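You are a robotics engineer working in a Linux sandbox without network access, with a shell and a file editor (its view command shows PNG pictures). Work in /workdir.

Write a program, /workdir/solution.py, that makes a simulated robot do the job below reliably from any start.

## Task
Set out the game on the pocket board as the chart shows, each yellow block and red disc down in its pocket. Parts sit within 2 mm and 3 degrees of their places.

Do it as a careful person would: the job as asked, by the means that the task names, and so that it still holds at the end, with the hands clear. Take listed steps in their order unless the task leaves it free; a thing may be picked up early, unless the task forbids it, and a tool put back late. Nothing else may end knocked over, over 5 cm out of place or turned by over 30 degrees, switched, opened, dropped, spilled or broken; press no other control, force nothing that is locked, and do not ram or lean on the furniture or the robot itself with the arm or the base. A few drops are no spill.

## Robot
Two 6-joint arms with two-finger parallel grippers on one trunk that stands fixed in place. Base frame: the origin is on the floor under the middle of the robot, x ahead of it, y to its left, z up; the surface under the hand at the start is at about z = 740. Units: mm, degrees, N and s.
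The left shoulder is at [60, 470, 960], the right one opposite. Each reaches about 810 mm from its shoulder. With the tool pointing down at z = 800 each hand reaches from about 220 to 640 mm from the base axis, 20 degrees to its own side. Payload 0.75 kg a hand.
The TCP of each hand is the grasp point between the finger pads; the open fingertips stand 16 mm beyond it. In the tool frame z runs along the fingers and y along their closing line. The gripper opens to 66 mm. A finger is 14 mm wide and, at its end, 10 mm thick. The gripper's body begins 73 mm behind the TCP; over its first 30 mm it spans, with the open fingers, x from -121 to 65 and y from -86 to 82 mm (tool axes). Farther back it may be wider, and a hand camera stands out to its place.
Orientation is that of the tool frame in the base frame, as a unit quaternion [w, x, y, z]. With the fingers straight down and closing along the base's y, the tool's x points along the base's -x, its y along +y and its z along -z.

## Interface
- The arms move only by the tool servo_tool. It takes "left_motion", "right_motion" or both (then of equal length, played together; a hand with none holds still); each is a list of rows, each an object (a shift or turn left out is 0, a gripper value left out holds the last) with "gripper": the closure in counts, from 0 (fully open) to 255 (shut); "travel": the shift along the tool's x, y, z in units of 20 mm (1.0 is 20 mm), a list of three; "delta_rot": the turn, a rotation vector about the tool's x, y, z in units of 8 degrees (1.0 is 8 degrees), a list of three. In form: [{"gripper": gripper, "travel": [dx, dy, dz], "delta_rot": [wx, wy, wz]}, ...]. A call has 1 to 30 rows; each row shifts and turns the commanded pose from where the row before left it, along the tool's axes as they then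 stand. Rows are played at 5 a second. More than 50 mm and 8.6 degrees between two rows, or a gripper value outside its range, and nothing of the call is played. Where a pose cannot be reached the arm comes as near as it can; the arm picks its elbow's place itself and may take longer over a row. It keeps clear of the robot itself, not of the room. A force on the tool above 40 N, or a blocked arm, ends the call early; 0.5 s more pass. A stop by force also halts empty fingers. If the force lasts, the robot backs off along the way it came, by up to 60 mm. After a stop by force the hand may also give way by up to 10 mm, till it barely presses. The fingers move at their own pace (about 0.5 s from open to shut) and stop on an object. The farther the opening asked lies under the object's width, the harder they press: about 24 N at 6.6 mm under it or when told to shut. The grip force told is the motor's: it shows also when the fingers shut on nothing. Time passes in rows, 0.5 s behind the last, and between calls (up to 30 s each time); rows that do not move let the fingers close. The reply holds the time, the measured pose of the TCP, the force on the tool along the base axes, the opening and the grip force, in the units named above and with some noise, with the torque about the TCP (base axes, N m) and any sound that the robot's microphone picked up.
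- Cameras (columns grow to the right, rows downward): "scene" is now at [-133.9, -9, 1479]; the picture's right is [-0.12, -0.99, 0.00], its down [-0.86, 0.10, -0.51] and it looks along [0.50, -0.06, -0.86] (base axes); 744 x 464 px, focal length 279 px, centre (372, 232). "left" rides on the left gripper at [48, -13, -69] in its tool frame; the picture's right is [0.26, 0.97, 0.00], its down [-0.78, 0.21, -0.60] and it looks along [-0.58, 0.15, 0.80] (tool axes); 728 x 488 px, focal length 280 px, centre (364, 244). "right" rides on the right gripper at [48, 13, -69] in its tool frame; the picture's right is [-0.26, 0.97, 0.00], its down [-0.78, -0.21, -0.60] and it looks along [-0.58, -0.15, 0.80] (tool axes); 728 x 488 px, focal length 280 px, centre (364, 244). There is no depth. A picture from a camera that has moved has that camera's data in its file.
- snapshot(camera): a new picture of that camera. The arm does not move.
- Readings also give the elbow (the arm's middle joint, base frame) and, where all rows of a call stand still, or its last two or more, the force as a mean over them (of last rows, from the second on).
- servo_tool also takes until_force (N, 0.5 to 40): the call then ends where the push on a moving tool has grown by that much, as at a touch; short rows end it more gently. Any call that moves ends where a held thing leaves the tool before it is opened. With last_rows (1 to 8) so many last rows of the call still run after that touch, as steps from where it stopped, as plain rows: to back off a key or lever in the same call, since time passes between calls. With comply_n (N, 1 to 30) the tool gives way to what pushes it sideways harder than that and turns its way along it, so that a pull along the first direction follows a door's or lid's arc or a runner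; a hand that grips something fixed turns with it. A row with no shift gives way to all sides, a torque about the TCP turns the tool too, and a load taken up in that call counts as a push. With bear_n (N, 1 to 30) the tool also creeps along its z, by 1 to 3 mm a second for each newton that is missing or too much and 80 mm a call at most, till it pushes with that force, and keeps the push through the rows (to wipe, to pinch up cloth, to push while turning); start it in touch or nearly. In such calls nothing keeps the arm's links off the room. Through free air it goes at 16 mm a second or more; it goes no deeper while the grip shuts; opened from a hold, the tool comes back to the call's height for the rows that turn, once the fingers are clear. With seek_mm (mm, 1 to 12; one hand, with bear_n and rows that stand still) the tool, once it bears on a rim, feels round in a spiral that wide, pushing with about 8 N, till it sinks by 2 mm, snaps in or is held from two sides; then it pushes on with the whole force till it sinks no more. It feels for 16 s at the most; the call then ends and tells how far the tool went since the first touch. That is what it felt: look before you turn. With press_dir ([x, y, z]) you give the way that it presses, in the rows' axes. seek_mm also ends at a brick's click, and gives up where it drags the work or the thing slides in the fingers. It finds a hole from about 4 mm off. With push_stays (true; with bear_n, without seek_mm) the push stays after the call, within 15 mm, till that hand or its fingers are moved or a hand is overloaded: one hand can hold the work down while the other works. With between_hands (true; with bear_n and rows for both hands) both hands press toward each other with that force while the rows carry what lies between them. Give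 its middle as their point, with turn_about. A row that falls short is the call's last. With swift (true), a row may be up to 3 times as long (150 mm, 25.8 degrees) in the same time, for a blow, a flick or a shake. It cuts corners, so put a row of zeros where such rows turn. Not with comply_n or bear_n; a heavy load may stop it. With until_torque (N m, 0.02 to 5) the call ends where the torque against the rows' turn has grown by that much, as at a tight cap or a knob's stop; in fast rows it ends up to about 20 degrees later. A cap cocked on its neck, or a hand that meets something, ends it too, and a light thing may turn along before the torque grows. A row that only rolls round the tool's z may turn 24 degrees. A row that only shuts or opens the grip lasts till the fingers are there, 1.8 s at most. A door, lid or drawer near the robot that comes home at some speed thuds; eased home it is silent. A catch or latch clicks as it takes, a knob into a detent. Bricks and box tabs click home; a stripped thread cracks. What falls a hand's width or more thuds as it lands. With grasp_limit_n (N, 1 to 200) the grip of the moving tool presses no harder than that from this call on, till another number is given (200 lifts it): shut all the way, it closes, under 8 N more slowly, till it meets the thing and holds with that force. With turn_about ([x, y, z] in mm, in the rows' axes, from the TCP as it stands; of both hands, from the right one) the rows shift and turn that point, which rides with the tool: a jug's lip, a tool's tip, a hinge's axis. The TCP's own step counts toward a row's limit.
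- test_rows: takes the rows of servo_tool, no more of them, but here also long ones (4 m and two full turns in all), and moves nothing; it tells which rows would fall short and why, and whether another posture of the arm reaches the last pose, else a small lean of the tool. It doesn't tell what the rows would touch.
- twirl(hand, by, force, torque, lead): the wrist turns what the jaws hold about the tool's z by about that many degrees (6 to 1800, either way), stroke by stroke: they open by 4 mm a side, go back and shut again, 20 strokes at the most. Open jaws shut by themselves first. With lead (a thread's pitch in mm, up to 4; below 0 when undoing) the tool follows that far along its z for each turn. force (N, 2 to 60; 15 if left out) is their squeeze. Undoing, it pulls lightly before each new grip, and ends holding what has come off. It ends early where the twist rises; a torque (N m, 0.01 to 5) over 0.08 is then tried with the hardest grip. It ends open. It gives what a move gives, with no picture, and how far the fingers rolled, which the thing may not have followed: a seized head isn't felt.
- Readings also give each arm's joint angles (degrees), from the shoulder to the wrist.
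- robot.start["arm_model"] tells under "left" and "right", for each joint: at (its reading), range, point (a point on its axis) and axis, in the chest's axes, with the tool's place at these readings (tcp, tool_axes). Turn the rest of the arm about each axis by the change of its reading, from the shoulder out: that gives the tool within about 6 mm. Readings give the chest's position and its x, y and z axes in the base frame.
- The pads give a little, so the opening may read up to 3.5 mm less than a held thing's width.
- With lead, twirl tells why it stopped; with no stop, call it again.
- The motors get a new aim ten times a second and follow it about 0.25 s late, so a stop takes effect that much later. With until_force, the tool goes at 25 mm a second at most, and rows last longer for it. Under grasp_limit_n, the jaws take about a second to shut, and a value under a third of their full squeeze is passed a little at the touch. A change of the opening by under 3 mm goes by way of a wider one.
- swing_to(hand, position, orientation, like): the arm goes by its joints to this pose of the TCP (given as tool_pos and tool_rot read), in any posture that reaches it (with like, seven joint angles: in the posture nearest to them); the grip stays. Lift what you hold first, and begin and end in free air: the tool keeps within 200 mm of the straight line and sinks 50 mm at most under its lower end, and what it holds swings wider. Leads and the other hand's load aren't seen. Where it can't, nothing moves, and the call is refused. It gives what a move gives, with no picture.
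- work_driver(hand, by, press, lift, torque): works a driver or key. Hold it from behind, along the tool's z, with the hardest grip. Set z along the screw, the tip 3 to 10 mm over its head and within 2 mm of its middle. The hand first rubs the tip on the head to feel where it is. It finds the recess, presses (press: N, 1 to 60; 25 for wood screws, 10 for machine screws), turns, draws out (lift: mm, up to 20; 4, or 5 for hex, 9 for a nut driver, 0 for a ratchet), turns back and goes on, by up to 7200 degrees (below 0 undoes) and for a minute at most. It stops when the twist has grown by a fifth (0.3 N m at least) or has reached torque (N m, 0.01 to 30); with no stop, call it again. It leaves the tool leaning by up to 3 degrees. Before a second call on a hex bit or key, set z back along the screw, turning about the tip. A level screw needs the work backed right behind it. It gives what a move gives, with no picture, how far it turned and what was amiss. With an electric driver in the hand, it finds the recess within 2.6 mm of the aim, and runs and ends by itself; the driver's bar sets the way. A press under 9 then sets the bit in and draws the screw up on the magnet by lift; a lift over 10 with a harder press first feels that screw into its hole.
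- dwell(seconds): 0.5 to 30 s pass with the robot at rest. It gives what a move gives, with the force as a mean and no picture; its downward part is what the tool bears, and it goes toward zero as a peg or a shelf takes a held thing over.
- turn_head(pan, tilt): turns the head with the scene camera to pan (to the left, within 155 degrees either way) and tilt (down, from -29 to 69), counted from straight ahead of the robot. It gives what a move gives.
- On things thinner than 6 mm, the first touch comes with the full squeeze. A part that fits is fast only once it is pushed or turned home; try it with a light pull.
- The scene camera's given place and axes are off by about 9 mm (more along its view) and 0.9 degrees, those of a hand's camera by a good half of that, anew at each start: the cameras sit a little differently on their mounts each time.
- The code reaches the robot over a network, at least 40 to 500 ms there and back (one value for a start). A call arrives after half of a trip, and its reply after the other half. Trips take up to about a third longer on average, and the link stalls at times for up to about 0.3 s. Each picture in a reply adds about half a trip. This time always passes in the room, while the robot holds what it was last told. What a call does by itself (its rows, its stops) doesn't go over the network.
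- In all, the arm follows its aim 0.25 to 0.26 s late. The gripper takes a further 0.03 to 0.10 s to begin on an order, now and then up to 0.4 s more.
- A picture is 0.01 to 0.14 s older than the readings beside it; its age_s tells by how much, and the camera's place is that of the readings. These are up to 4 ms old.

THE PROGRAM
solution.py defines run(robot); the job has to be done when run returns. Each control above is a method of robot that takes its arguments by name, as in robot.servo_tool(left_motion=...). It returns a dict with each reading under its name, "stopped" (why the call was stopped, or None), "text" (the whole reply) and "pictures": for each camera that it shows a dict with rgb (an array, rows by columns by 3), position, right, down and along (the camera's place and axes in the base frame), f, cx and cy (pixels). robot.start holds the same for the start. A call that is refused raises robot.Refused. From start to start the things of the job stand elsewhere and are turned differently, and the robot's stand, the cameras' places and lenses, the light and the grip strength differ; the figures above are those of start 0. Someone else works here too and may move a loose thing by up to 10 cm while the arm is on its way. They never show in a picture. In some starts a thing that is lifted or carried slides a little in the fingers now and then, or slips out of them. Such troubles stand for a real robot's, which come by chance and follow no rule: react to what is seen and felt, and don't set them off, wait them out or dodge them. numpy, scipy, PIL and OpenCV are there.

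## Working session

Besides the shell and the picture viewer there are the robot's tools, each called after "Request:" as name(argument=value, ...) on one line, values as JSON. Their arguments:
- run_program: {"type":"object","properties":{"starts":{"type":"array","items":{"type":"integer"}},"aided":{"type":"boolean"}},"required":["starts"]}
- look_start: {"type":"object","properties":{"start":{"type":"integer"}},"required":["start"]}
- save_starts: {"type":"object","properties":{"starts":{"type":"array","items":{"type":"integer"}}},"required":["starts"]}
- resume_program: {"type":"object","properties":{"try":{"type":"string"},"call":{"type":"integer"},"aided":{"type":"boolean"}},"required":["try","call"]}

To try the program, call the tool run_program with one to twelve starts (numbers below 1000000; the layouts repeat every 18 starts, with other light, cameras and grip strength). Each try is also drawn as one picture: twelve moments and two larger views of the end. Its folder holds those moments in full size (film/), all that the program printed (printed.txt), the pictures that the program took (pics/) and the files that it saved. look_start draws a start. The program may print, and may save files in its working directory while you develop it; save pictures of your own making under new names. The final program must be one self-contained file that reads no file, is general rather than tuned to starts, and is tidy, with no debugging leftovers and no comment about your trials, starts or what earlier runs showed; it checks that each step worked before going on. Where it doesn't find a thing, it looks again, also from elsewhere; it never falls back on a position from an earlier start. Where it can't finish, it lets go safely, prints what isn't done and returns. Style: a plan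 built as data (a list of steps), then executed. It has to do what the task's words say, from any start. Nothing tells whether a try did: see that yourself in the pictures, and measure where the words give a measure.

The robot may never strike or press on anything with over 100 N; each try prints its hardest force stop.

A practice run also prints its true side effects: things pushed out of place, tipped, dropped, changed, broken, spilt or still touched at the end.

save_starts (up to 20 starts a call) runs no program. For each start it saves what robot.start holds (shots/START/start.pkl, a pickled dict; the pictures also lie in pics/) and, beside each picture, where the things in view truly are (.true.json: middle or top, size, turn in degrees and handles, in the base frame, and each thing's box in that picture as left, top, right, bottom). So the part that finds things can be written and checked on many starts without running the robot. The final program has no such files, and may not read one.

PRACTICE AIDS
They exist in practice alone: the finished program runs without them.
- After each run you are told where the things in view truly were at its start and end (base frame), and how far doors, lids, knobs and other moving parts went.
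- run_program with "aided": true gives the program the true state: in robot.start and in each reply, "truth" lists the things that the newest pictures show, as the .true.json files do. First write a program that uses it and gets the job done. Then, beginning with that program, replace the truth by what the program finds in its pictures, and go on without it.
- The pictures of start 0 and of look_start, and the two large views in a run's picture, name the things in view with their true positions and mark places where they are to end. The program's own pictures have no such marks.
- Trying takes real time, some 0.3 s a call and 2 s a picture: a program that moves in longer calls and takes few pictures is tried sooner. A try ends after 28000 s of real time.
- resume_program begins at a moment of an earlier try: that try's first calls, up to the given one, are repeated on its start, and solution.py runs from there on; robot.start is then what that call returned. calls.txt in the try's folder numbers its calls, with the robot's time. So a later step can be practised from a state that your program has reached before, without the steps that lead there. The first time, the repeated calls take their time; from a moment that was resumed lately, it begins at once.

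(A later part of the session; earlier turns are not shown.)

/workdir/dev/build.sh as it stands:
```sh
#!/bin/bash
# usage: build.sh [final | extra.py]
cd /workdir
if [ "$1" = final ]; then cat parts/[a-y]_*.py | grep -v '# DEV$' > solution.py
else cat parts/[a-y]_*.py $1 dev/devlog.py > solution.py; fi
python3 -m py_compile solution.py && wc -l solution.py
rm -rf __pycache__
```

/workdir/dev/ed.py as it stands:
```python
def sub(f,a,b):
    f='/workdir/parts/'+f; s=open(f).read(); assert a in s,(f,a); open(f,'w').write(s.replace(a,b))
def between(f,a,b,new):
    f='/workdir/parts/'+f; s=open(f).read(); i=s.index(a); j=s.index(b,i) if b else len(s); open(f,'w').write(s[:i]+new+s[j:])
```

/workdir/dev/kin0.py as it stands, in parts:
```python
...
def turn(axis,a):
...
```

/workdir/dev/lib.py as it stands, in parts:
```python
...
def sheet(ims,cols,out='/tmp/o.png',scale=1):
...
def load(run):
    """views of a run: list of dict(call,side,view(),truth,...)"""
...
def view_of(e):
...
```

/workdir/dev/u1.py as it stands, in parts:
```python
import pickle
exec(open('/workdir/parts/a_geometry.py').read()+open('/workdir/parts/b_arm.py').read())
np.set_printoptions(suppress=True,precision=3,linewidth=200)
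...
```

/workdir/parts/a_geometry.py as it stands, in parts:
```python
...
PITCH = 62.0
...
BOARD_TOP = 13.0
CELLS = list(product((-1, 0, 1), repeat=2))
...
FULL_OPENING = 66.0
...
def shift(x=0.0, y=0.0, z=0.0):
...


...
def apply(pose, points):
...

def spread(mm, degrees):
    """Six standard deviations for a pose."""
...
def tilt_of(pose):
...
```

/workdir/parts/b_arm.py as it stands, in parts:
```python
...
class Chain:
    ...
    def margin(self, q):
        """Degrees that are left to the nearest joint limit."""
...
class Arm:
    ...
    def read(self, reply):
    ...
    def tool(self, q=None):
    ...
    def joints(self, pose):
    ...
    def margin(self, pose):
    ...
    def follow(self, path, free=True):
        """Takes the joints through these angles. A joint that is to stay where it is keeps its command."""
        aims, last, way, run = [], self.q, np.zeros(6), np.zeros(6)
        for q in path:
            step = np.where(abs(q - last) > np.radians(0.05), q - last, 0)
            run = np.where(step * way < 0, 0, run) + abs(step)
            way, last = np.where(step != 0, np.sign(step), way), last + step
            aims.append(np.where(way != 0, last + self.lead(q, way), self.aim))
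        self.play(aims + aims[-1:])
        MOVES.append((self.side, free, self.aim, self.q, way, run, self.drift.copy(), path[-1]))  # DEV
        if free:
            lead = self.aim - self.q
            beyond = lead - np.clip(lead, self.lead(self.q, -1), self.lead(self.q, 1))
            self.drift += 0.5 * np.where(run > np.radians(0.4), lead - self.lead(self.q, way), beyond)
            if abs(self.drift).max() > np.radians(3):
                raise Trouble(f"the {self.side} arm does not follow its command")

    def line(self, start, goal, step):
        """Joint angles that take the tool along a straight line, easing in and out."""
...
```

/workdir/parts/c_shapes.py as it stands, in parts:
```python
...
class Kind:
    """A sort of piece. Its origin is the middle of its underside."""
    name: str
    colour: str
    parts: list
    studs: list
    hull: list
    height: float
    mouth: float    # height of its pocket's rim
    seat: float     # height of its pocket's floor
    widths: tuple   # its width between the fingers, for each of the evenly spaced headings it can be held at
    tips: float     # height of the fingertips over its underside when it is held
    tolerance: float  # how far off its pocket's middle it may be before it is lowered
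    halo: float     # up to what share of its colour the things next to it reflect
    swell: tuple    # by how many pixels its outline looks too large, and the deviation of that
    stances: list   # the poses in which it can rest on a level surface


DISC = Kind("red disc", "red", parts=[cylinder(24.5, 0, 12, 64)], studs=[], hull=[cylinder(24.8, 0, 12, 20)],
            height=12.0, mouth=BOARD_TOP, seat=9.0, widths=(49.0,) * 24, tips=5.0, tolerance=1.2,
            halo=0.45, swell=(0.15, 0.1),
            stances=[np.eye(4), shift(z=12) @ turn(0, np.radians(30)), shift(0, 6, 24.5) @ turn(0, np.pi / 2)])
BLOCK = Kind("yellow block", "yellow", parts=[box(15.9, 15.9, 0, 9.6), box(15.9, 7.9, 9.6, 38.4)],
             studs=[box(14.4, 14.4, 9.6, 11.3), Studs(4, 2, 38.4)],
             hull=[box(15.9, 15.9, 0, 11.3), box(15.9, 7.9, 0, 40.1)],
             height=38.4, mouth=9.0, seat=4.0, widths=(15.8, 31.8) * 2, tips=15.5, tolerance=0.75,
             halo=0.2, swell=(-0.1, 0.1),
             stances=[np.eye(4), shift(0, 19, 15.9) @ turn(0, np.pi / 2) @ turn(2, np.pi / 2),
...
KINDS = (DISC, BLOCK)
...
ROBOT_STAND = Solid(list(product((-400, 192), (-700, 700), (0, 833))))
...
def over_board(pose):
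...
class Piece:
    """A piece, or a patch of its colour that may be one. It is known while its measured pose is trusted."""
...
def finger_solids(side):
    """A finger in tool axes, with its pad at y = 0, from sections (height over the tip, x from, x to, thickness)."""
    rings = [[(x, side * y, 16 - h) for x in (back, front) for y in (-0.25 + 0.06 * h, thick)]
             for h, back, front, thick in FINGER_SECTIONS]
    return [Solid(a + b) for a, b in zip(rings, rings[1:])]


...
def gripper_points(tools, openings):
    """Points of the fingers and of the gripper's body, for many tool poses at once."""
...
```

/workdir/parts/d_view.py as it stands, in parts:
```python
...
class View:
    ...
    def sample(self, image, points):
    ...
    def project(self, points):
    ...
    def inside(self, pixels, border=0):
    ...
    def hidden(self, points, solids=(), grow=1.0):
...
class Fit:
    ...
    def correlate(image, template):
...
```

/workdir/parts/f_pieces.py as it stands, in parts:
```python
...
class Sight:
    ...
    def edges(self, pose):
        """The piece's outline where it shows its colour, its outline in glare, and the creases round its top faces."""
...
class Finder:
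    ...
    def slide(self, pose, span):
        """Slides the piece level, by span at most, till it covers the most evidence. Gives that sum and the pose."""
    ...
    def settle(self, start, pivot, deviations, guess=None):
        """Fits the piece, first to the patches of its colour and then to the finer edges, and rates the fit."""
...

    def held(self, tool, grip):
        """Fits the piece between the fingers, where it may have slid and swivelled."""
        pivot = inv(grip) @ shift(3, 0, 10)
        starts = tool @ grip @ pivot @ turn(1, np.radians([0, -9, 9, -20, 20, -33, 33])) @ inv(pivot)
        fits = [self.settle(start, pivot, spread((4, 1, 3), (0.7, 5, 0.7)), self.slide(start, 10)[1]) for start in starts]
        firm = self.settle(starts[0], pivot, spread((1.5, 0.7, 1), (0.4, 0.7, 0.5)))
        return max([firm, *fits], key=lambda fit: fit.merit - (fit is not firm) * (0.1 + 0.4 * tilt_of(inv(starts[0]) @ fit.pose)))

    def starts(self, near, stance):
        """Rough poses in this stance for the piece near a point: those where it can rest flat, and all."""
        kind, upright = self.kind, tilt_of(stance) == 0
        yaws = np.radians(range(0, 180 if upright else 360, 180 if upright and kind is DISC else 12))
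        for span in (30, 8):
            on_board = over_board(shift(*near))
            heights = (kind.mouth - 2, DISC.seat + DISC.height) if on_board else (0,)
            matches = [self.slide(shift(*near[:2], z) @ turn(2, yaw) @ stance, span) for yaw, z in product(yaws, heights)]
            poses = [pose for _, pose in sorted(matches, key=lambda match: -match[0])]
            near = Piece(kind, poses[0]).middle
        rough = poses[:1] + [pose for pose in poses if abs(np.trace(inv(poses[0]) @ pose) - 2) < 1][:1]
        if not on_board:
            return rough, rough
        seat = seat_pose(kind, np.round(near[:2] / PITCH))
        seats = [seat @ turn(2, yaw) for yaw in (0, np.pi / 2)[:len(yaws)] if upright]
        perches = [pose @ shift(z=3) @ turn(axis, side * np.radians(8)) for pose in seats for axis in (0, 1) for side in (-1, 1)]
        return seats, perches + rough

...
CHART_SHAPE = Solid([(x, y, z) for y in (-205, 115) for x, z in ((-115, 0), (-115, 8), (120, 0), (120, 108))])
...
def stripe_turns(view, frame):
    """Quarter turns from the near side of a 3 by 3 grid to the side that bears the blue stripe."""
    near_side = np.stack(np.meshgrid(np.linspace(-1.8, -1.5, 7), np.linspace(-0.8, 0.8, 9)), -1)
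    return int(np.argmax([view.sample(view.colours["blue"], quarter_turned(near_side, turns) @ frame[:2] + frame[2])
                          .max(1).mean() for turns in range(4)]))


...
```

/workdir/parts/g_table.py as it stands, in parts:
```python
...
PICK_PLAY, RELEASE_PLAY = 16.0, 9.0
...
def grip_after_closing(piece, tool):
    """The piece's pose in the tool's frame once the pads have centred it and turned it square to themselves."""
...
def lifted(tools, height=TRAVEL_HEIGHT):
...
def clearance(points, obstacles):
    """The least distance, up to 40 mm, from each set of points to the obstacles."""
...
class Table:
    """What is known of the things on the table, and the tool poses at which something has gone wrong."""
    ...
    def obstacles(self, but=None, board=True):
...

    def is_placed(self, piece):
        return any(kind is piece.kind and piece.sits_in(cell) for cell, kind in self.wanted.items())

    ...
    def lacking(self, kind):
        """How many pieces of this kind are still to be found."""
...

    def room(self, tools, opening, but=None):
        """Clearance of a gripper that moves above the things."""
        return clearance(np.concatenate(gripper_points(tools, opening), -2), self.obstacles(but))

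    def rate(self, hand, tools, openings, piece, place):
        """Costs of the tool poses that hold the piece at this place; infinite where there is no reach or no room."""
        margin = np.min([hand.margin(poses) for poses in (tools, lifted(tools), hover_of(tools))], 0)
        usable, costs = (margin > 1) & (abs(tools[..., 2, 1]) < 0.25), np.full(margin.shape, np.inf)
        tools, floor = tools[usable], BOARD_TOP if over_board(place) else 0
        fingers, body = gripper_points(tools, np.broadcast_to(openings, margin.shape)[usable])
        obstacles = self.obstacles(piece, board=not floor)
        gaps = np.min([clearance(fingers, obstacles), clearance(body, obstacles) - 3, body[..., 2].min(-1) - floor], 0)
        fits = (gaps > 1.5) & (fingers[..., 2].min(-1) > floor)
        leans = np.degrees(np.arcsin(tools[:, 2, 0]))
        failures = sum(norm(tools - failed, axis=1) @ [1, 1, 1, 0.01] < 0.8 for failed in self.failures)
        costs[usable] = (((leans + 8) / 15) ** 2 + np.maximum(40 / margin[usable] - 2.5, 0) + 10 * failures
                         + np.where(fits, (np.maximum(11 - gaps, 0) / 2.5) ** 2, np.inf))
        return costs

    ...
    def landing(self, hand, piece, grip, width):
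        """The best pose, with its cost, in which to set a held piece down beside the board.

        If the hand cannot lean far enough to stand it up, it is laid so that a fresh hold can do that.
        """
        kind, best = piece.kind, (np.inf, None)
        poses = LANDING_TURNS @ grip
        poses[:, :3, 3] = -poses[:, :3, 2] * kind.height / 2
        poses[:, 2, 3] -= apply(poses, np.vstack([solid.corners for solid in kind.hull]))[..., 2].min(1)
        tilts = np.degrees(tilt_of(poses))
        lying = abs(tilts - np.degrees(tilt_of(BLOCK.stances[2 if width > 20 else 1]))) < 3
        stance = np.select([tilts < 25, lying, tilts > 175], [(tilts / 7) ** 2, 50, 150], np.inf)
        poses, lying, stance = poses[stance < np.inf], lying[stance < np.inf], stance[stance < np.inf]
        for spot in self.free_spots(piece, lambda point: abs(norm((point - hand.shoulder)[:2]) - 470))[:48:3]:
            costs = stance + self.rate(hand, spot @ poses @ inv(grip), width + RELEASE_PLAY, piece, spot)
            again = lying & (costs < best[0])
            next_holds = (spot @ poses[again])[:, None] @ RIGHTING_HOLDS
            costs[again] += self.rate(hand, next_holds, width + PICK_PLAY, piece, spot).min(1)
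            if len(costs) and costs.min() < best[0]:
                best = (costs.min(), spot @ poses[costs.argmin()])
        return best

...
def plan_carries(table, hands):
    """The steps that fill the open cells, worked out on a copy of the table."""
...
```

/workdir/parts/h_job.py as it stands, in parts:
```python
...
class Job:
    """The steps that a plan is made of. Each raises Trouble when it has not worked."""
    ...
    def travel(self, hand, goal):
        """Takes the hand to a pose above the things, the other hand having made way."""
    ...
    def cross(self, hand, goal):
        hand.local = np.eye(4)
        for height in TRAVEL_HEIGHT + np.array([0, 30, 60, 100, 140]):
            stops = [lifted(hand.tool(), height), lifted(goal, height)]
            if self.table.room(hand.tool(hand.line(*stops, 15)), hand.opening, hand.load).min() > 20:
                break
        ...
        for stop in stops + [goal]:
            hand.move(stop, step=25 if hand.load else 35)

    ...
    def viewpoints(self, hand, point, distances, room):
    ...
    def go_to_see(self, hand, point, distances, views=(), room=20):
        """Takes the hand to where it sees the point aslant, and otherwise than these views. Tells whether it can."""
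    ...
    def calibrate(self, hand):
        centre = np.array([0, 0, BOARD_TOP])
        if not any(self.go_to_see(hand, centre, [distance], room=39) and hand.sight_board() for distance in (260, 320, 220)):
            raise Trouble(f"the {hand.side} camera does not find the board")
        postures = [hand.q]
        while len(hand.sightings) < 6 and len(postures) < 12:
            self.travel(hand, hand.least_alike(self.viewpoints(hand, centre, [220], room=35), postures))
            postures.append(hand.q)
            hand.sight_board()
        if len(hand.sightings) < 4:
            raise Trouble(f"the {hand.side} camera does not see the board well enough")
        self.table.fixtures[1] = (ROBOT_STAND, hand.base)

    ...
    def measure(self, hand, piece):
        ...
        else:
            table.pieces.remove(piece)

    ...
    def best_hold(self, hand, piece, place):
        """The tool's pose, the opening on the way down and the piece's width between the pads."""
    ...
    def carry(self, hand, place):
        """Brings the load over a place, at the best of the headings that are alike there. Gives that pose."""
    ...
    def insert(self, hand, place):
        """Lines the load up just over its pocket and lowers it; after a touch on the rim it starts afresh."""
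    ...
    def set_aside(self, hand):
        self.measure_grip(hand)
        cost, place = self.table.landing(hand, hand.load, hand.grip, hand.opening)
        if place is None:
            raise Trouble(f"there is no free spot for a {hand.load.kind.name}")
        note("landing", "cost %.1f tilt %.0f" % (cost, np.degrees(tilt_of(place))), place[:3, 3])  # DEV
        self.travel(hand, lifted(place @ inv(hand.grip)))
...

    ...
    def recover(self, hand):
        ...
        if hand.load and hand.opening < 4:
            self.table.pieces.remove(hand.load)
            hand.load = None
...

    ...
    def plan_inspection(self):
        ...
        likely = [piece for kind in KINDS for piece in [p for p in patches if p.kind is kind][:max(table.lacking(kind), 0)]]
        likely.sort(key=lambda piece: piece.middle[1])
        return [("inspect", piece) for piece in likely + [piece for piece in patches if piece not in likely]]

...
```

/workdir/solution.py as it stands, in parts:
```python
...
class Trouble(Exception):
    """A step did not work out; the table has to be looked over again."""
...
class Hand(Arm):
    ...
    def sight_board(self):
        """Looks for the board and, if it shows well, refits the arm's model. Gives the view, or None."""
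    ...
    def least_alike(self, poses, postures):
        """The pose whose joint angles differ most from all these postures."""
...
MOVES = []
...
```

```bash
cd /workdir/dev; cp -r ../parts old/parts_025; cat w4.py; python3 - <<'E'
import sys; sys.path.insert(0,'.')
from ed import *
sub('c_shapes.py','''    stances: list   # the poses in which it can rest on a level surface
''','''    stances: list   # the poses in which it can rest on a level surface

    @property
    def corners(self):
        return np.vstack([solid.corners for solid in self.hull])
''')
sub('g_table.py','np.vstack([solid.corners for solid in kind.hull]))','kind.corners)')
between('g_table.py','    def room(self','    def rate(','''    def room(self, tools, opening, load=None, grip=None):
        """Clearance of a gripper, and of the load in its grip, that moves above the things."""
        carried = [apply(tools @ grip, load.kind.corners)] if load else []
        return clearance(np.concatenate([*gripper_points(tools, opening), *carried], -2), self.obstacles(load))

''')
sub('h_job.py','np.array([0, 30, 60, 100, 140])','np.array([0, 10, 20, 35, 60, 100, 140])')
sub('h_job.py','hand.opening, hand.load).min() > 20','hand.opening, hand.load, hand.grip).min() > 20')
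E
```

```text
from lib import *
import time,sys,lib
L=pickle.load(open('layouts.pkl','rb'))
for s in map(int,sys.argv[1:]) if sys.argv[1:] else range(18):
    S=pickle.load(open(f'/workdir/shots/{s}/start.pkl','rb'))
    class R: start=S
    hands=[Hand(R,x) for x in ('left','right')]
    b=L[s]['board']; base=shift(-b[0],-b[1],-740)
    for h in hands: h.base=base
    T=Table({c:(DISC if k=='D' else BLOCK) for c,k in zip(CELLS,'BBDDDBBDB')},[(ROBOT_STAND,base)],[])
    for t in L[s]['things']:
        P=base@shift(*t['centre'][:2],740)
        if 'chart' in t['name']: T.fixtures.append((CHART_SHAPE,P@turn(2,np.radians(t['yaw']+90))@shift(0,45)))
        else: T.pieces.append(Piece(DISC if 'disc' in t['name'] else BLOCK,P@turn(2,np.radians(t['yaw'])),True))
    out=[]
    lib.note=lambda *a:out.append(a[1][0]+a[4]+''.join(x[0][0].upper() for x in a[5]))
    t0=time.time(); plan=plan_carries(T,hands)
    print(s,len(T.pieces),len(out),*out,'%.1fs'%(time.time()-t0))
    if sys.argv[1:]:
        done={st[2] for st in plan if st[0]=='pick'}
        for p in T.pieces:
            if p not in done:
                print(p.kind.name,p.pose[:2,3],np.degrees(yaw_of(p.pose)),'chart',T.fixtures[-1][1][:2,3],[q.pose[:2,3] for q in T.pieces if q.gap_to(p.middle)<150])
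                for h in hands:
                    tools,c=T.grasps(h,p); m=h.margin(tools)
                    print(h.side,norm((p.middle-h.shoulder)[:2]),m.max(0))
                    for i,j in zip(*np.where(m>-3)):
                        f,b=gripper_points(tools[i,j][None],np.array([openings_of(p.kind,16)[i]]))
                        print('  ',i,np.degrees(LEANS[j]).round(),'m %.0f %.0f %.0f'%(m[i,j],h.margin(lifted(tools[i,j])),h.margin(hover_of(tools[i,j]))),clearance(f,T.obstacles(p)),clearance(b,T.obstacles(p)),b[...,2].min().round(),c[i,j].round(1))
                    if h.side=='left':
                        for j in range(7,11): print(np.degrees(h.joints(tools[3,j])),np.degrees(h.joints(hover_of(tools[3,j]))),np.degrees(h.joints(lifted(tools[3,j]))),norm(tools[3,j][:3,3]-h.chain.hand*tools[3,j][:3,2]-h.shoulder))
                        c=h.chain; print(np.degrees(c.low),np.degrees(c.high),np.degrees(c.kink),c.upper,c.fore,c.hand,S['arm_model']['left']['range'])
```

```bash
cd /workdir/dev; cat > a3.py <<'E'
from lib import *
import time,sys,lib
lib.note=lambda *a:None
L=pickle.load(open('layouts.pkl','rb'))
for s in map(int,sys.argv[1:]) if sys.argv[1:] else range(18):
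    S=pickle.load(open(f'/workdir/shots/{s}/start.pkl','rb'))
    class R: start=S
    job=Job(R); hands=job.hands
    b=L[s]['board']; base=shift(-b[0],-b[1],-740)
    for h in hands: h.base=base
    T=job.table=Table({c:(DISC if k=='D' else BLOCK) for c,k in zip(CELLS,'BBDDDBBDB')},[(ROBOT_STAND,base)],[])
    for t in L[s]['things']:
        P=base@shift(*t['centre'][:2],740)
        if 'chart' in t['name']: T.fixtures.append((CHART_SHAPE,P@turn(2,np.radians(t['yaw']+90))@shift(0,45)))
        else: T.pieces.append(Piece(DISC if 'disc' in t['name'] else BLOCK,P@turn(2,np.radians(t['yaw'])),True))
    plan=plan_carries(T,hands); out=[]
    for st in plan:
        if st[0]!='pick': continue
        _,h,p,place=st
        grasp,op,w=job.best_hold(h,p,place)
        h.grip=grip_after_closing(p,grasp); h.load=p; h.grip_width=h.opening=w; h.q=h.joints(lifted(grasp))
        log=[]
        def mv(goal,step=25,free=True):
            path=h.line(h.tool(),goal,step); log.append((goal[2,3],h.margin(goal),T.room(h.tool(path),w,p,h.grip).min())); h.q=path[-1]
        h.move=mv; job.park=lambda o:None
        p.pose=job.carry(h,place); h.load=None
        log=np.array(log); out.append('%s%d/m%.0f/r%.0f'%(p.kind.colour[0],log[:,0].max(),log[:,1].min(),log[:,2].min()))
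    print(s,*out)
E
OMP_NUM_THREADS=1 python3 a3.py
```

```text
0 r88/m31/r35 r148/m20/r13 r88/m16/r24 r88/m25/r29 y88/m41/r34 y88/m32/r33 y88/m22/r22 y88/m41/r33 y88/m42/r24
1 r88/m37/r31 r88/m40/r40 r88/m16/r24 r88/m21/r40 y88/m40/r34 y88/m20/r29 y98/m22/r21 y88/m41/r26 y108/m17/r26
2 r88/m34/r25 r88/m38/r39 r88/m22/r24 r88/m24/r30 y88/m40/r29 y88/m20/r33 y88/m22/r24 y108/m40/r28 y88/m45/r28
3 r88/m37/r25 r88/m43/r29 r88/m42/r21 r88/m19/r23 y88/m39/r30 y88/m35/r34 y88/m40/r30 y98/m30/r22 y98/m26/r21
4 r88/m24/r36 r88/m33/r40 r88/m27/r40 r88/m18/r40 y88/m26/r31 y123/m12/r16 y88/m17/r33 y88/m13/r24 y88/m39/r34 y108/m15/r28
5 r88/m23/r40 r88/m28/r24 r88/m21/r24 r88/m32/r40 y88/m34/r32 y88/m21/r32 y98/m25/r21 y88/m42/r36 y88/m20/r26
6 r88/m23/r40 r88/m27/r40 r88/m17/r25 r88/m35/r40 y88/m24/r32 y98/m21/r24 y98/m26/r21 y88/m33/r34 y98/m22/r21
7 r88/m31/r24 r88/m39/r40 r88/m22/r29 r88/m32/r35 y88/m35/r33 y88/m21/r32 y98/m23/r21 y88/m39/r33 y108/m21/r30
8 r88/m19/r23 r88/m40/r25 r88/m27/r40 r88/m33/r40 y88/m32/r34 y88/m22/r32 y98/m25/r21 y88/m38/r23 y108/m17/r28
9 r88/m38/r31 r88/m36/r40 r88/m16/r32 r88/m20/r40 y98/m25/r25 y88/m22/r35 y98/m20/r20 y88/m41/r33 y98/m30/r21
10 r88/m29/r40 r88/m40/r32 r88/m26/r40 r88/m27/r40 y88/m31/r34 y88/m16/r34 y98/m26/r21 y108/m19/r28 y98/m21/r21
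11 r88/m31/r24 r88/m40/r40 r88/m24/r40 r88/m18/r38 y88/m32/r33 y88/m20/r32 y88/m13/r33 y88/m39/r34 y108/m15/r28
12 r88/m16/r31 r88/m35/r39 r88/m15/r40 r88/m28/r25 y88/m25/r34 y88/m11/r33 y88/m18/r34 y88/m40/r34 y88/m21/r32
13 r88/m23/r40 r88/m22/r25 r88/m25/r24 r88/m34/r40 y88/m16/r31 y88/m23/r32 y98/m26/r21 y98/m32/r25 y98/m23/r21
14 r88/m31/r40 r88/m38/r40 r88/m39/r40 r88/m21/r23 y88/m36/r34 y88/m25/r33 y108/m16/r24 y88/m36/r34 y88/m28/r27
15 r88/m23/r29 r88/m22/r40 r88/m22/r40 r88/m36/r40 y88/m21/r33 y88/m34/r32 y88/m39/r26 y88/m23/r31 y98/m21/r21
16 r88/m21/r31 r88/m39/r40 r88/m24/r31 r88/m18/r36 y88/m20/r30 y88/m22/r31 y88/m14/r25 y88/m34/r33 y108/m15/r28
17 r88/m25/r40 r88/m35/r32 r88/m22/r31 r88/m32/r40 y98/m12/r19 y88/m21/r20 y98/m23/r20 y88/m39/r34 y98/m20/r21
```

```bash
cd /workdir/dev; python3 - <<'E'
import sys; sys.path.insert(0,'.')
from ed import *
sub('g_table.py','''    def is_placed(self, piece):''','''    def forget(self, piece):
        self.pieces = [other for other in self.pieces if other is not piece]

    def is_placed(self, piece):''')
sub('h_job.py','            table.pieces.remove(piece)','            table.forget(piece)')
sub('h_job.py','self.table.pieces.remove(hand.load)','self.table.forget(hand.load)')
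sub('h_job.py','''        if not any(self.go_to_see(hand, centre, [distance], room=39) and hand.sight_board() for distance in (260, 320, 220)):
            raise Trouble(f"the {hand.side} camera does not find the board")
        postures = [hand.q]
        while len(hand.sightings) < 6 and len(postures) < 12:
            self.travel(hand, hand.least_alike(self.viewpoints(hand, centre, [220], room=35), postures))
''','''        if not any(self.go_to_see(hand, centre, [distance], room=39) and hand.sight_board()
                   for distance in (260, 320, 220)):
            raise Trouble(f"the {hand.side} camera does not find the board")
        postures = [hand.q]
        while len(hand.sightings) < 6 and len(postures) < 12:
            poses = self.viewpoints(hand, centre, [220], room=35)
            if not len(poses):
                break
            self.travel(hand, hand.least_alike(poses, postures))
''')
E
cd ..; dev/build.sh final; awk 'length>120{print FILENAME":"FNR": "length": "$0}' solution.py; python3 -m pyflakes solution.py 2>&1 | head; python3 -m pycodestyle --max-line-length=120 solution.py 2>&1 | head -3
```

```text
1601 solution.py
solution.py:413: 124: FINGER_SECTIONS = np.array([(0, -0.8, 8.8, 1.8), (30, -11.7, 14.7, 15.2), (48, -18.3, 22.0, 30.0), (70, -26.0, 27.0, 42.0)])
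solution.py:638: 130:         score = (correlate(grey, pattern) - total * marks / count) / np.sqrt(variance * np.maximum(count - marks ** 2 / count, 1))
solution.py:807: 121:         outline, washed = edges[2].any(1), view.sample(self.glare, apply(pose, edges[0] - 1.5 * edges[2])[None])[0] > 0.4
solution.py:876: 122:         fits = [self.settle(start, pivot, spread((4, 1, 3), (0.7, 5, 0.7)), self.slide(start, 10)[1]) for start in starts]
solution.py:878: 131:         return max([firm, *fits], key=lambda fit: fit.merit - (fit is not firm) * (0.1 + 0.4 * tilt_of(inv(starts[0]) @ fit.pose)))
solution.py:887: 122:             matches = [self.slide(shift(*near[:2], z) @ turn(2, yaw) @ stance, span) for yaw, z in product(yaws, heights)]
solution.py:895: 129:         perches = [pose @ shift(z=3) @ turn(axis, side * np.radians(8)) for pose in seats for axis in (0, 1) for side in (-1, 1)]
solution.py:949: 127:             turns = stripe_turns(view, np.array([[PITCH, 0, 0], [0, PITCH, 0], [0, 0, BOARD_TOP]])) - stripe_turns(view, frame)
solution.py:1027: 139:     return np.minimum(np.array(piece.kind.widths) + (RELEASE_PLAY if over_board(piece.pose) or piece.toppled else PICK_PLAY), FULL_OPENING)
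solution.py:1380: 121:         """Measures a piece from two sides, and from more while it is unclear or amiss. Forgets it if it is not there."""
solution.py:1580: 124:         likely = [piece for kind in KINDS for piece in [p for p in patches if p.kind is kind][:max(table.lacking(kind), 0)]]
python3.13: No module named pyflakes
python3.13: No module named pycodestyle
```

```bash
cd /workdir/dev; python3 - <<'E'
import sys; sys.path.insert(0,'.')
from ed import *
sub('c_shapes.py','''FINGER_SECTIONS = np.array([(0, -0.8, 8.8, 1.8), (30, -11.7, 14.7, 15.2), (48, -18.3, 22.0, 30.0), (70, -26.0, 27.0, 42.0)])
''','''# Sections through a finger: height over the tip, from and to along the tool's x, thickness.
FINGER_SECTIONS = np.array([(0, -0.8, 8.8, 1.8), (30, -11.7, 14.7, 15.2),
                            (48, -18.3, 22.0, 30.0), (70, -26.0, 27.0, 42.0)])
''')
sub('c_shapes.py','"""A finger in tool axes, with its pad at y = 0, from sections (height over the tip, x from, x to, thickness)."""','"""A finger in tool axes, with its pad at y = 0."""')
between('c_shapes.py','''    name: str
''','''
    @property
    def corners''','''    name: str
    colour: str
    parts: list       # the solids it is made of
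    studs: list       # the solids round its rows of studs
    hull: list        # coarser solids for keeping clear of it
    height: float
    mouth: float      # height of its pocket's rim
    seat: float       # height of its pocket's floor
    widths: tuple     # its width between the fingers, for each of the evenly spaced headings it can be held at
    tips: float       # height of the fingertips over its underside when it is held
    tolerance: float  # how far off its pocket's middle it may be before it is lowered
    halo: float       # up to what share of its colour the things next to it reflect
    swell: tuple      # by how many pixels its outline looks too large, and the deviation of that
    stances: list     # the poses in which it can rest on a level surface
''')
sub('d_view.py','''        score = (correlate(grey, pattern) - total * marks / count) / np.sqrt(variance * np.maximum(count - marks ** 2 / count, 1))
''','''        covariance = correlate(grey, pattern) - total * marks / count
        score = covariance / np.sqrt(variance * np.maximum(count - marks ** 2 / count, 1))
''')
sub('f_pieces.py','''        outline, washed = edges[2].any(1), view.sample(self.glare, apply(pose, edges[0] - 1.5 * edges[2])[None])[0] > 0.4
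''','''        outline = edges[2].any(1)
        washed = view.sample(self.glare, apply(pose, edges[0] - 1.5 * edges[2])[None])[0] > 0.4
''')
between('f_pieces.py','    def held(self','    def starts(','''    def held(self, tool, grip):
        """Fits the piece between the fingers. It is taken to sit firmly, unless it fits better slid or swivelled."""
        pivot, expected = inv(grip) @ shift(3, 0, 10), tool @ grip
        starts = expected @ pivot @ turn(1, np.radians([0, -9, 9, -20, 20, -33, 33])) @ inv(pivot)
        firm = self.settle(expected, pivot, spread((1.5, 0.7, 1), (0.4, 0.7, 0.5)))
        slid = [self.settle(start, pivot, spread((4, 1, 3), (0.7, 5, 0.7)), self.slide(start, 10)[1])
                for start in starts]
        handicaps = [0] + [0.1 + 0.4 * tilt_of(inv(expected) @ fit.pose) for fit in slid]
        return max(zip([firm, *slid], handicaps), key=lambda entry: entry[0].merit - entry[1])[0]

''')
sub('f_pieces.py','''            matches = [self.slide(shift(*near[:2], z) @ turn(2, yaw) @ stance, span) for yaw, z in product(yaws, heights)]
''','''            matches = [self.slide(shift(*near[:2], height) @ turn(2, yaw) @ stance, span)
                       for yaw, height in product(yaws, heights)]
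''')
sub('f_pieces.py','''        perches = [pose @ shift(z=3) @ turn(axis, side * np.radians(8)) for pose in seats for axis in (0, 1) for side in (-1, 1)]
''','''        perches = [pose @ shift(z=3) @ turn(axis, np.radians(degrees))
                   for pose, axis, degrees in product(seats, (0, 1), (-8, 8))]
''')
sub('f_pieces.py','''            turns = stripe_turns(view, np.array([[PITCH, 0, 0], [0, PITCH, 0], [0, 0, BOARD_TOP]])) - stripe_turns(view, frame)
''','''            turns = stripe_turns(view, np.diag([PITCH, PITCH, BOARD_TOP])) - stripe_turns(view, frame)
''')
sub('f_pieces.py','''"""Quarter turns from the near side of a 3 by 3 grid to the side that bears the blue stripe."""''','''"""Quarter turns from the near side of a grid (row step, column step, middle) to the side with the blue stripe."""''')
sub('g_table.py','''    return np.minimum(np.array(piece.kind.widths) + (RELEASE_PLAY if over_board(piece.pose) or piece.toppled else PICK_PLAY), FULL_OPENING)
''','''    play = RELEASE_PLAY if over_board(piece.pose) or piece.toppled else PICK_PLAY
    return np.minimum(np.array(piece.kind.widths) + play, FULL_OPENING)
''')
sub('h_job.py','"""Measures a piece from two sides, and from more while it is unclear or amiss. Forgets it if it is not there."""','"""Measures a piece from two sides, and from more while it is unclear or amiss. Forgets it if it is gone."""')
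between('h_job.py','        likely = [piece for kind in KINDS','        likely.sort(','''        likely = []
        for kind in KINDS:
            likely += [piece for piece in patches if piece.kind is kind][:max(table.lacking(kind), 0)]
''')
sub('h_job.py','''        cost, place = self.table.landing(hand, hand.load, hand.grip, hand.opening)
''','''        _, place = self.table.landing(hand, hand.load, hand.grip, hand.opening)
''')
sub('h_job.py','"cost %.1f tilt %.0f" % (cost, np.degrees','"cost %.1f tilt %.0f" % (_, np.degrees')
sub('b_arm.py','aims, last, way, run = [], self.q','aims, last, way, stretch = [], self.q')
sub('b_arm.py','run = np.where(step * way < 0, 0, run) + abs(step)','stretch = np.where(step * way < 0, 0, stretch) + abs(step)')
sub('b_arm.py','way, run, self.drift.copy()','way, stretch, self.drift.copy()')
sub('b_arm.py','np.where(run > np.radians(0.4)','np.where(stretch > np.radians(0.4)')
import glob,re
for f in sorted(glob.glob('/workdir/parts/[b-y]_*.py')):
    s=open(f).read(); open(f,'w').write('\n\n'+s.strip('\n')+'\n')
f='/workdir/parts/a_geometry.py'; s=open(f).read(); open(f,'w').write(s.strip('\n')+'\n')
E
cd ..; dev/build.sh final; awk 'length>120{print FILENAME":"FNR": "length": "$0}' solution.py
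python3 - <<'E'
import ast,re,collections
s=open('/workdir/solution.py').read(); t=ast.parse(s)
words=collections.Counter(re.findall(r'[A-Za-z_]\w*',s))
for n in ast.walk(t):
    names=[]
    if isinstance(n,(ast.FunctionDef,ast.ClassDef)): names=[n.name]
    elif isinstance(n,(ast.Import,ast.ImportFrom)): names=[a.asname or a.name for a in n.names]
    elif isinstance(n,ast.Name) and isinstance(n.ctx,ast.Store): names=[n.id]
    elif isinstance(n,ast.Attribute) and isinstance(n.ctx,ast.Store): names=[n.attr]
    for x in names:
        if words[x]<2: print('unused',x,n.lineno)
# unused locals / args
for f in ast.walk(t):
    if isinstance(f,ast.FunctionDef):
        st={n.id for n in ast.walk(f) if isinstance(n,ast.Name) and isinstance(n.ctx,ast.Store)}|{a.arg for a in f.args.args}
        ld={n.id for n in ast.walk(f) if isinstance(n,ast.Name) and isinstance(n.ctx,ast.Load)}
        if st-ld-{'_','self'}: print(f.name,st-ld-{'_','self'})
print(re.findall(r'note\(|keep\(|MOVES|_Robot|DEV|open\(|truth|pickle',s), '\n\n\n\n' in s)
E
grep -n '#' solution.py | cut -c1-150
```

```text
1615 solution.py
unused run 1602
[] False
32:# ---------------------------------------------------------------- poses
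94:# ---------------------------------------------------------------- arms
264:# ---------------------------------------------------------------- shapes
333:    parts: list       # the solids it is made of
334:    studs: list       # the solids round its rows of studs
335:    hull: list        # coarser solids for keeping clear of it
337:    mouth: float      # height of its pocket's rim
338:    seat: float       # height of its pocket's floor
339:    widths: tuple     # its width between the fingers, for each of the evenly spaced headings it can be held at
340:    tips: float       # height of the fingertips over its underside when it is held
341:    tolerance: float  # how far off its pocket's middle it may be before it is lowered
342:    halo: float       # up to what share of its colour the things next to it reflect
343:    swell: tuple      # by how many pixels its outline looks too large, and the deviation of that
344:    stances: list     # the poses in which it can rest on a level surface
383:    promise: float = 1.0    # 1 once a hand's camera has measured it
413:# Sections through a finger: height over the tip, from and to along the tool's x, thickness.
454:# ---------------------------------------------------------------- pictures
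607:# ---------------------------------------------------------------- the board
657:# ---------------------------------------------------------------- hand-eye calibration
764:# ---------------------------------------------------------------- pieces in pictures
929:# ---------------------------------------------------------------- the chart
967:# ---------------------------------------------------------------- holds and room
969:# Styles of holding an upright piece: lean and skew in degrees, and how many mm short of its axis the pads stay.
1174:# ---------------------------------------------------------------- the plan
1251:# ---------------------------------------------------------------- the steps
1284:    # -------- getting about
1325:    # -------- looking
1417:    # -------- handling
1579:    # -------- plans
```

```bash
cd /workdir/dev; cat > a4.py <<'E'
from lib import *
best=[]
for run,ch in (('025_start126',(320,-14)),):
    for e in load(run):
        if e['side']=='scene': continue
        v=view_of(e); P=np.array([[ch[0]+a,ch[1]+b,46+a*.6] for a in (-70,70) for b in (-130,130)],float)
        px=v.project(P)
        if v.inside(px,0).all() and not v.hidden(P).any():
            best.append((cv2.contourArea(cv2.convexHull(px.astype('f4'))),e,P))
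best.sort(key=lambda b:-b[0]); ims=[]
for a,e,P in best[:2]:
    v=view_of(e); print(e['call'],a)
    H=cv2.getPerspectiveTransform(v.project(P).astype('f4'),np.array([[700,550],[50,550],[700,100],[50,100]],'f4'))
    ims.append(cv2.warpPerspective(v.rgb.astype('u1'),H,(750,650),flags=cv2.INTER_CUBIC))
sheet(ims,2)
E
OMP_NUM_THREADS=1 python3 a4.py
```

```text
Traceback (most recent call last):
  File "/workdir/dev/a4.py", line 15, in <module>
    sheet(ims,2)
    ~~~~~^^^^^^^
  File "/workdir/dev/lib.py", line 15, in sheet
    ims=list(ims); h=max(i.shape[0] for i in ims); w=max(i.shape[1] for i in ims)
                     ~~~^^^^^^^^^^^^^^^^^^^^^^^^^
ValueError: max() iterable argument is empty
```

View /tmp/o.png

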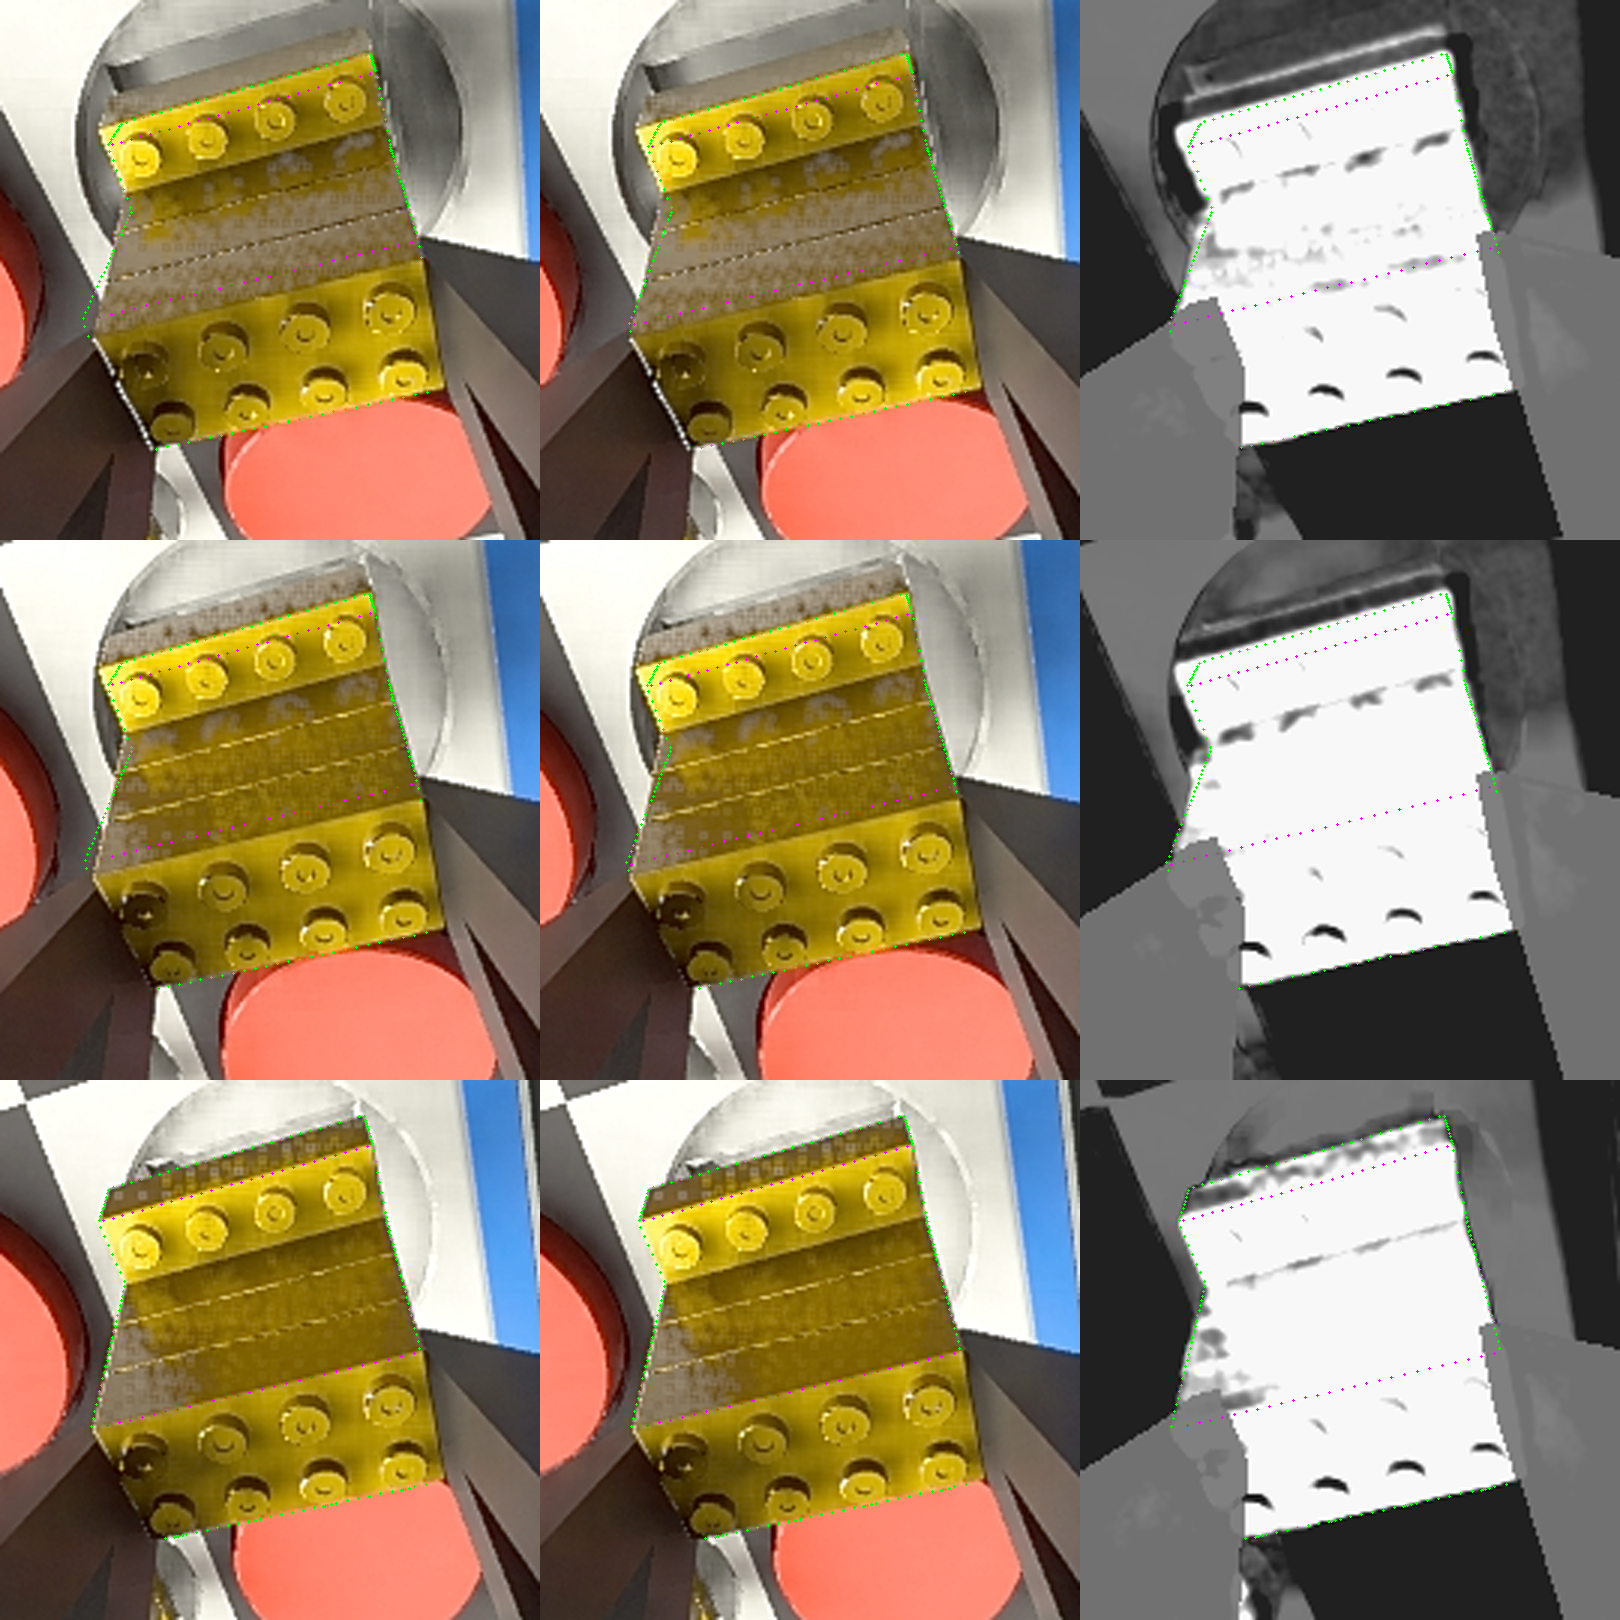

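```bash
cd /workdir/dev; cat > a4.py <<'E'
from lib import *
import re
best=[]
for d in sorted(glob.glob('/workdir/runs/025*')):
    l=[l for l in open(d+'/notes.txt') if l.startswith('scene')][0]
    ch=[float(x) for x in re.findall(r'-?\d+\.?\d*',l.split('array')[1])][:2]
    for e in load(d.split('/')[-1]):
        if e['side']=='scene': continue
        v=view_of(e); P=np.array([[ch[0]+a,ch[1]+b,46+a*.45] for a in (-70,70) for b in (-150,70)],float)
        px=v.project(P)
        if v.inside(px,0).all() and v.hidden(P).sum()<1:
            best.append((cv2.contourArea(cv2.convexHull(px.astype('f4'))),e,P))
best.sort(key=lambda b:-b[0]); ims=[]
for a,e,P in best[:2]:
    v=view_of(e); print(e['file'],a)
    H=cv2.getPerspectiveTransform(v.project(P).astype('f4'),np.array([[620,450],[130,450],[620,130],[130,130]],'f4'))
    ims.append(cv2.warpPerspective(v.rgb.astype('u1'),H,(750,580),flags=cv2.INTER_CUBIC))
sheet(ims,2,out='/tmp/chart.png')
E
OMP_NUM_THREADS=1 python3 a4.py
```

```text
/workdir/runs/025_start138/pics/400_left.png 25033.96851836372
/workdir/runs/025_start125/pics/292_right.png 14951.776629026048
```

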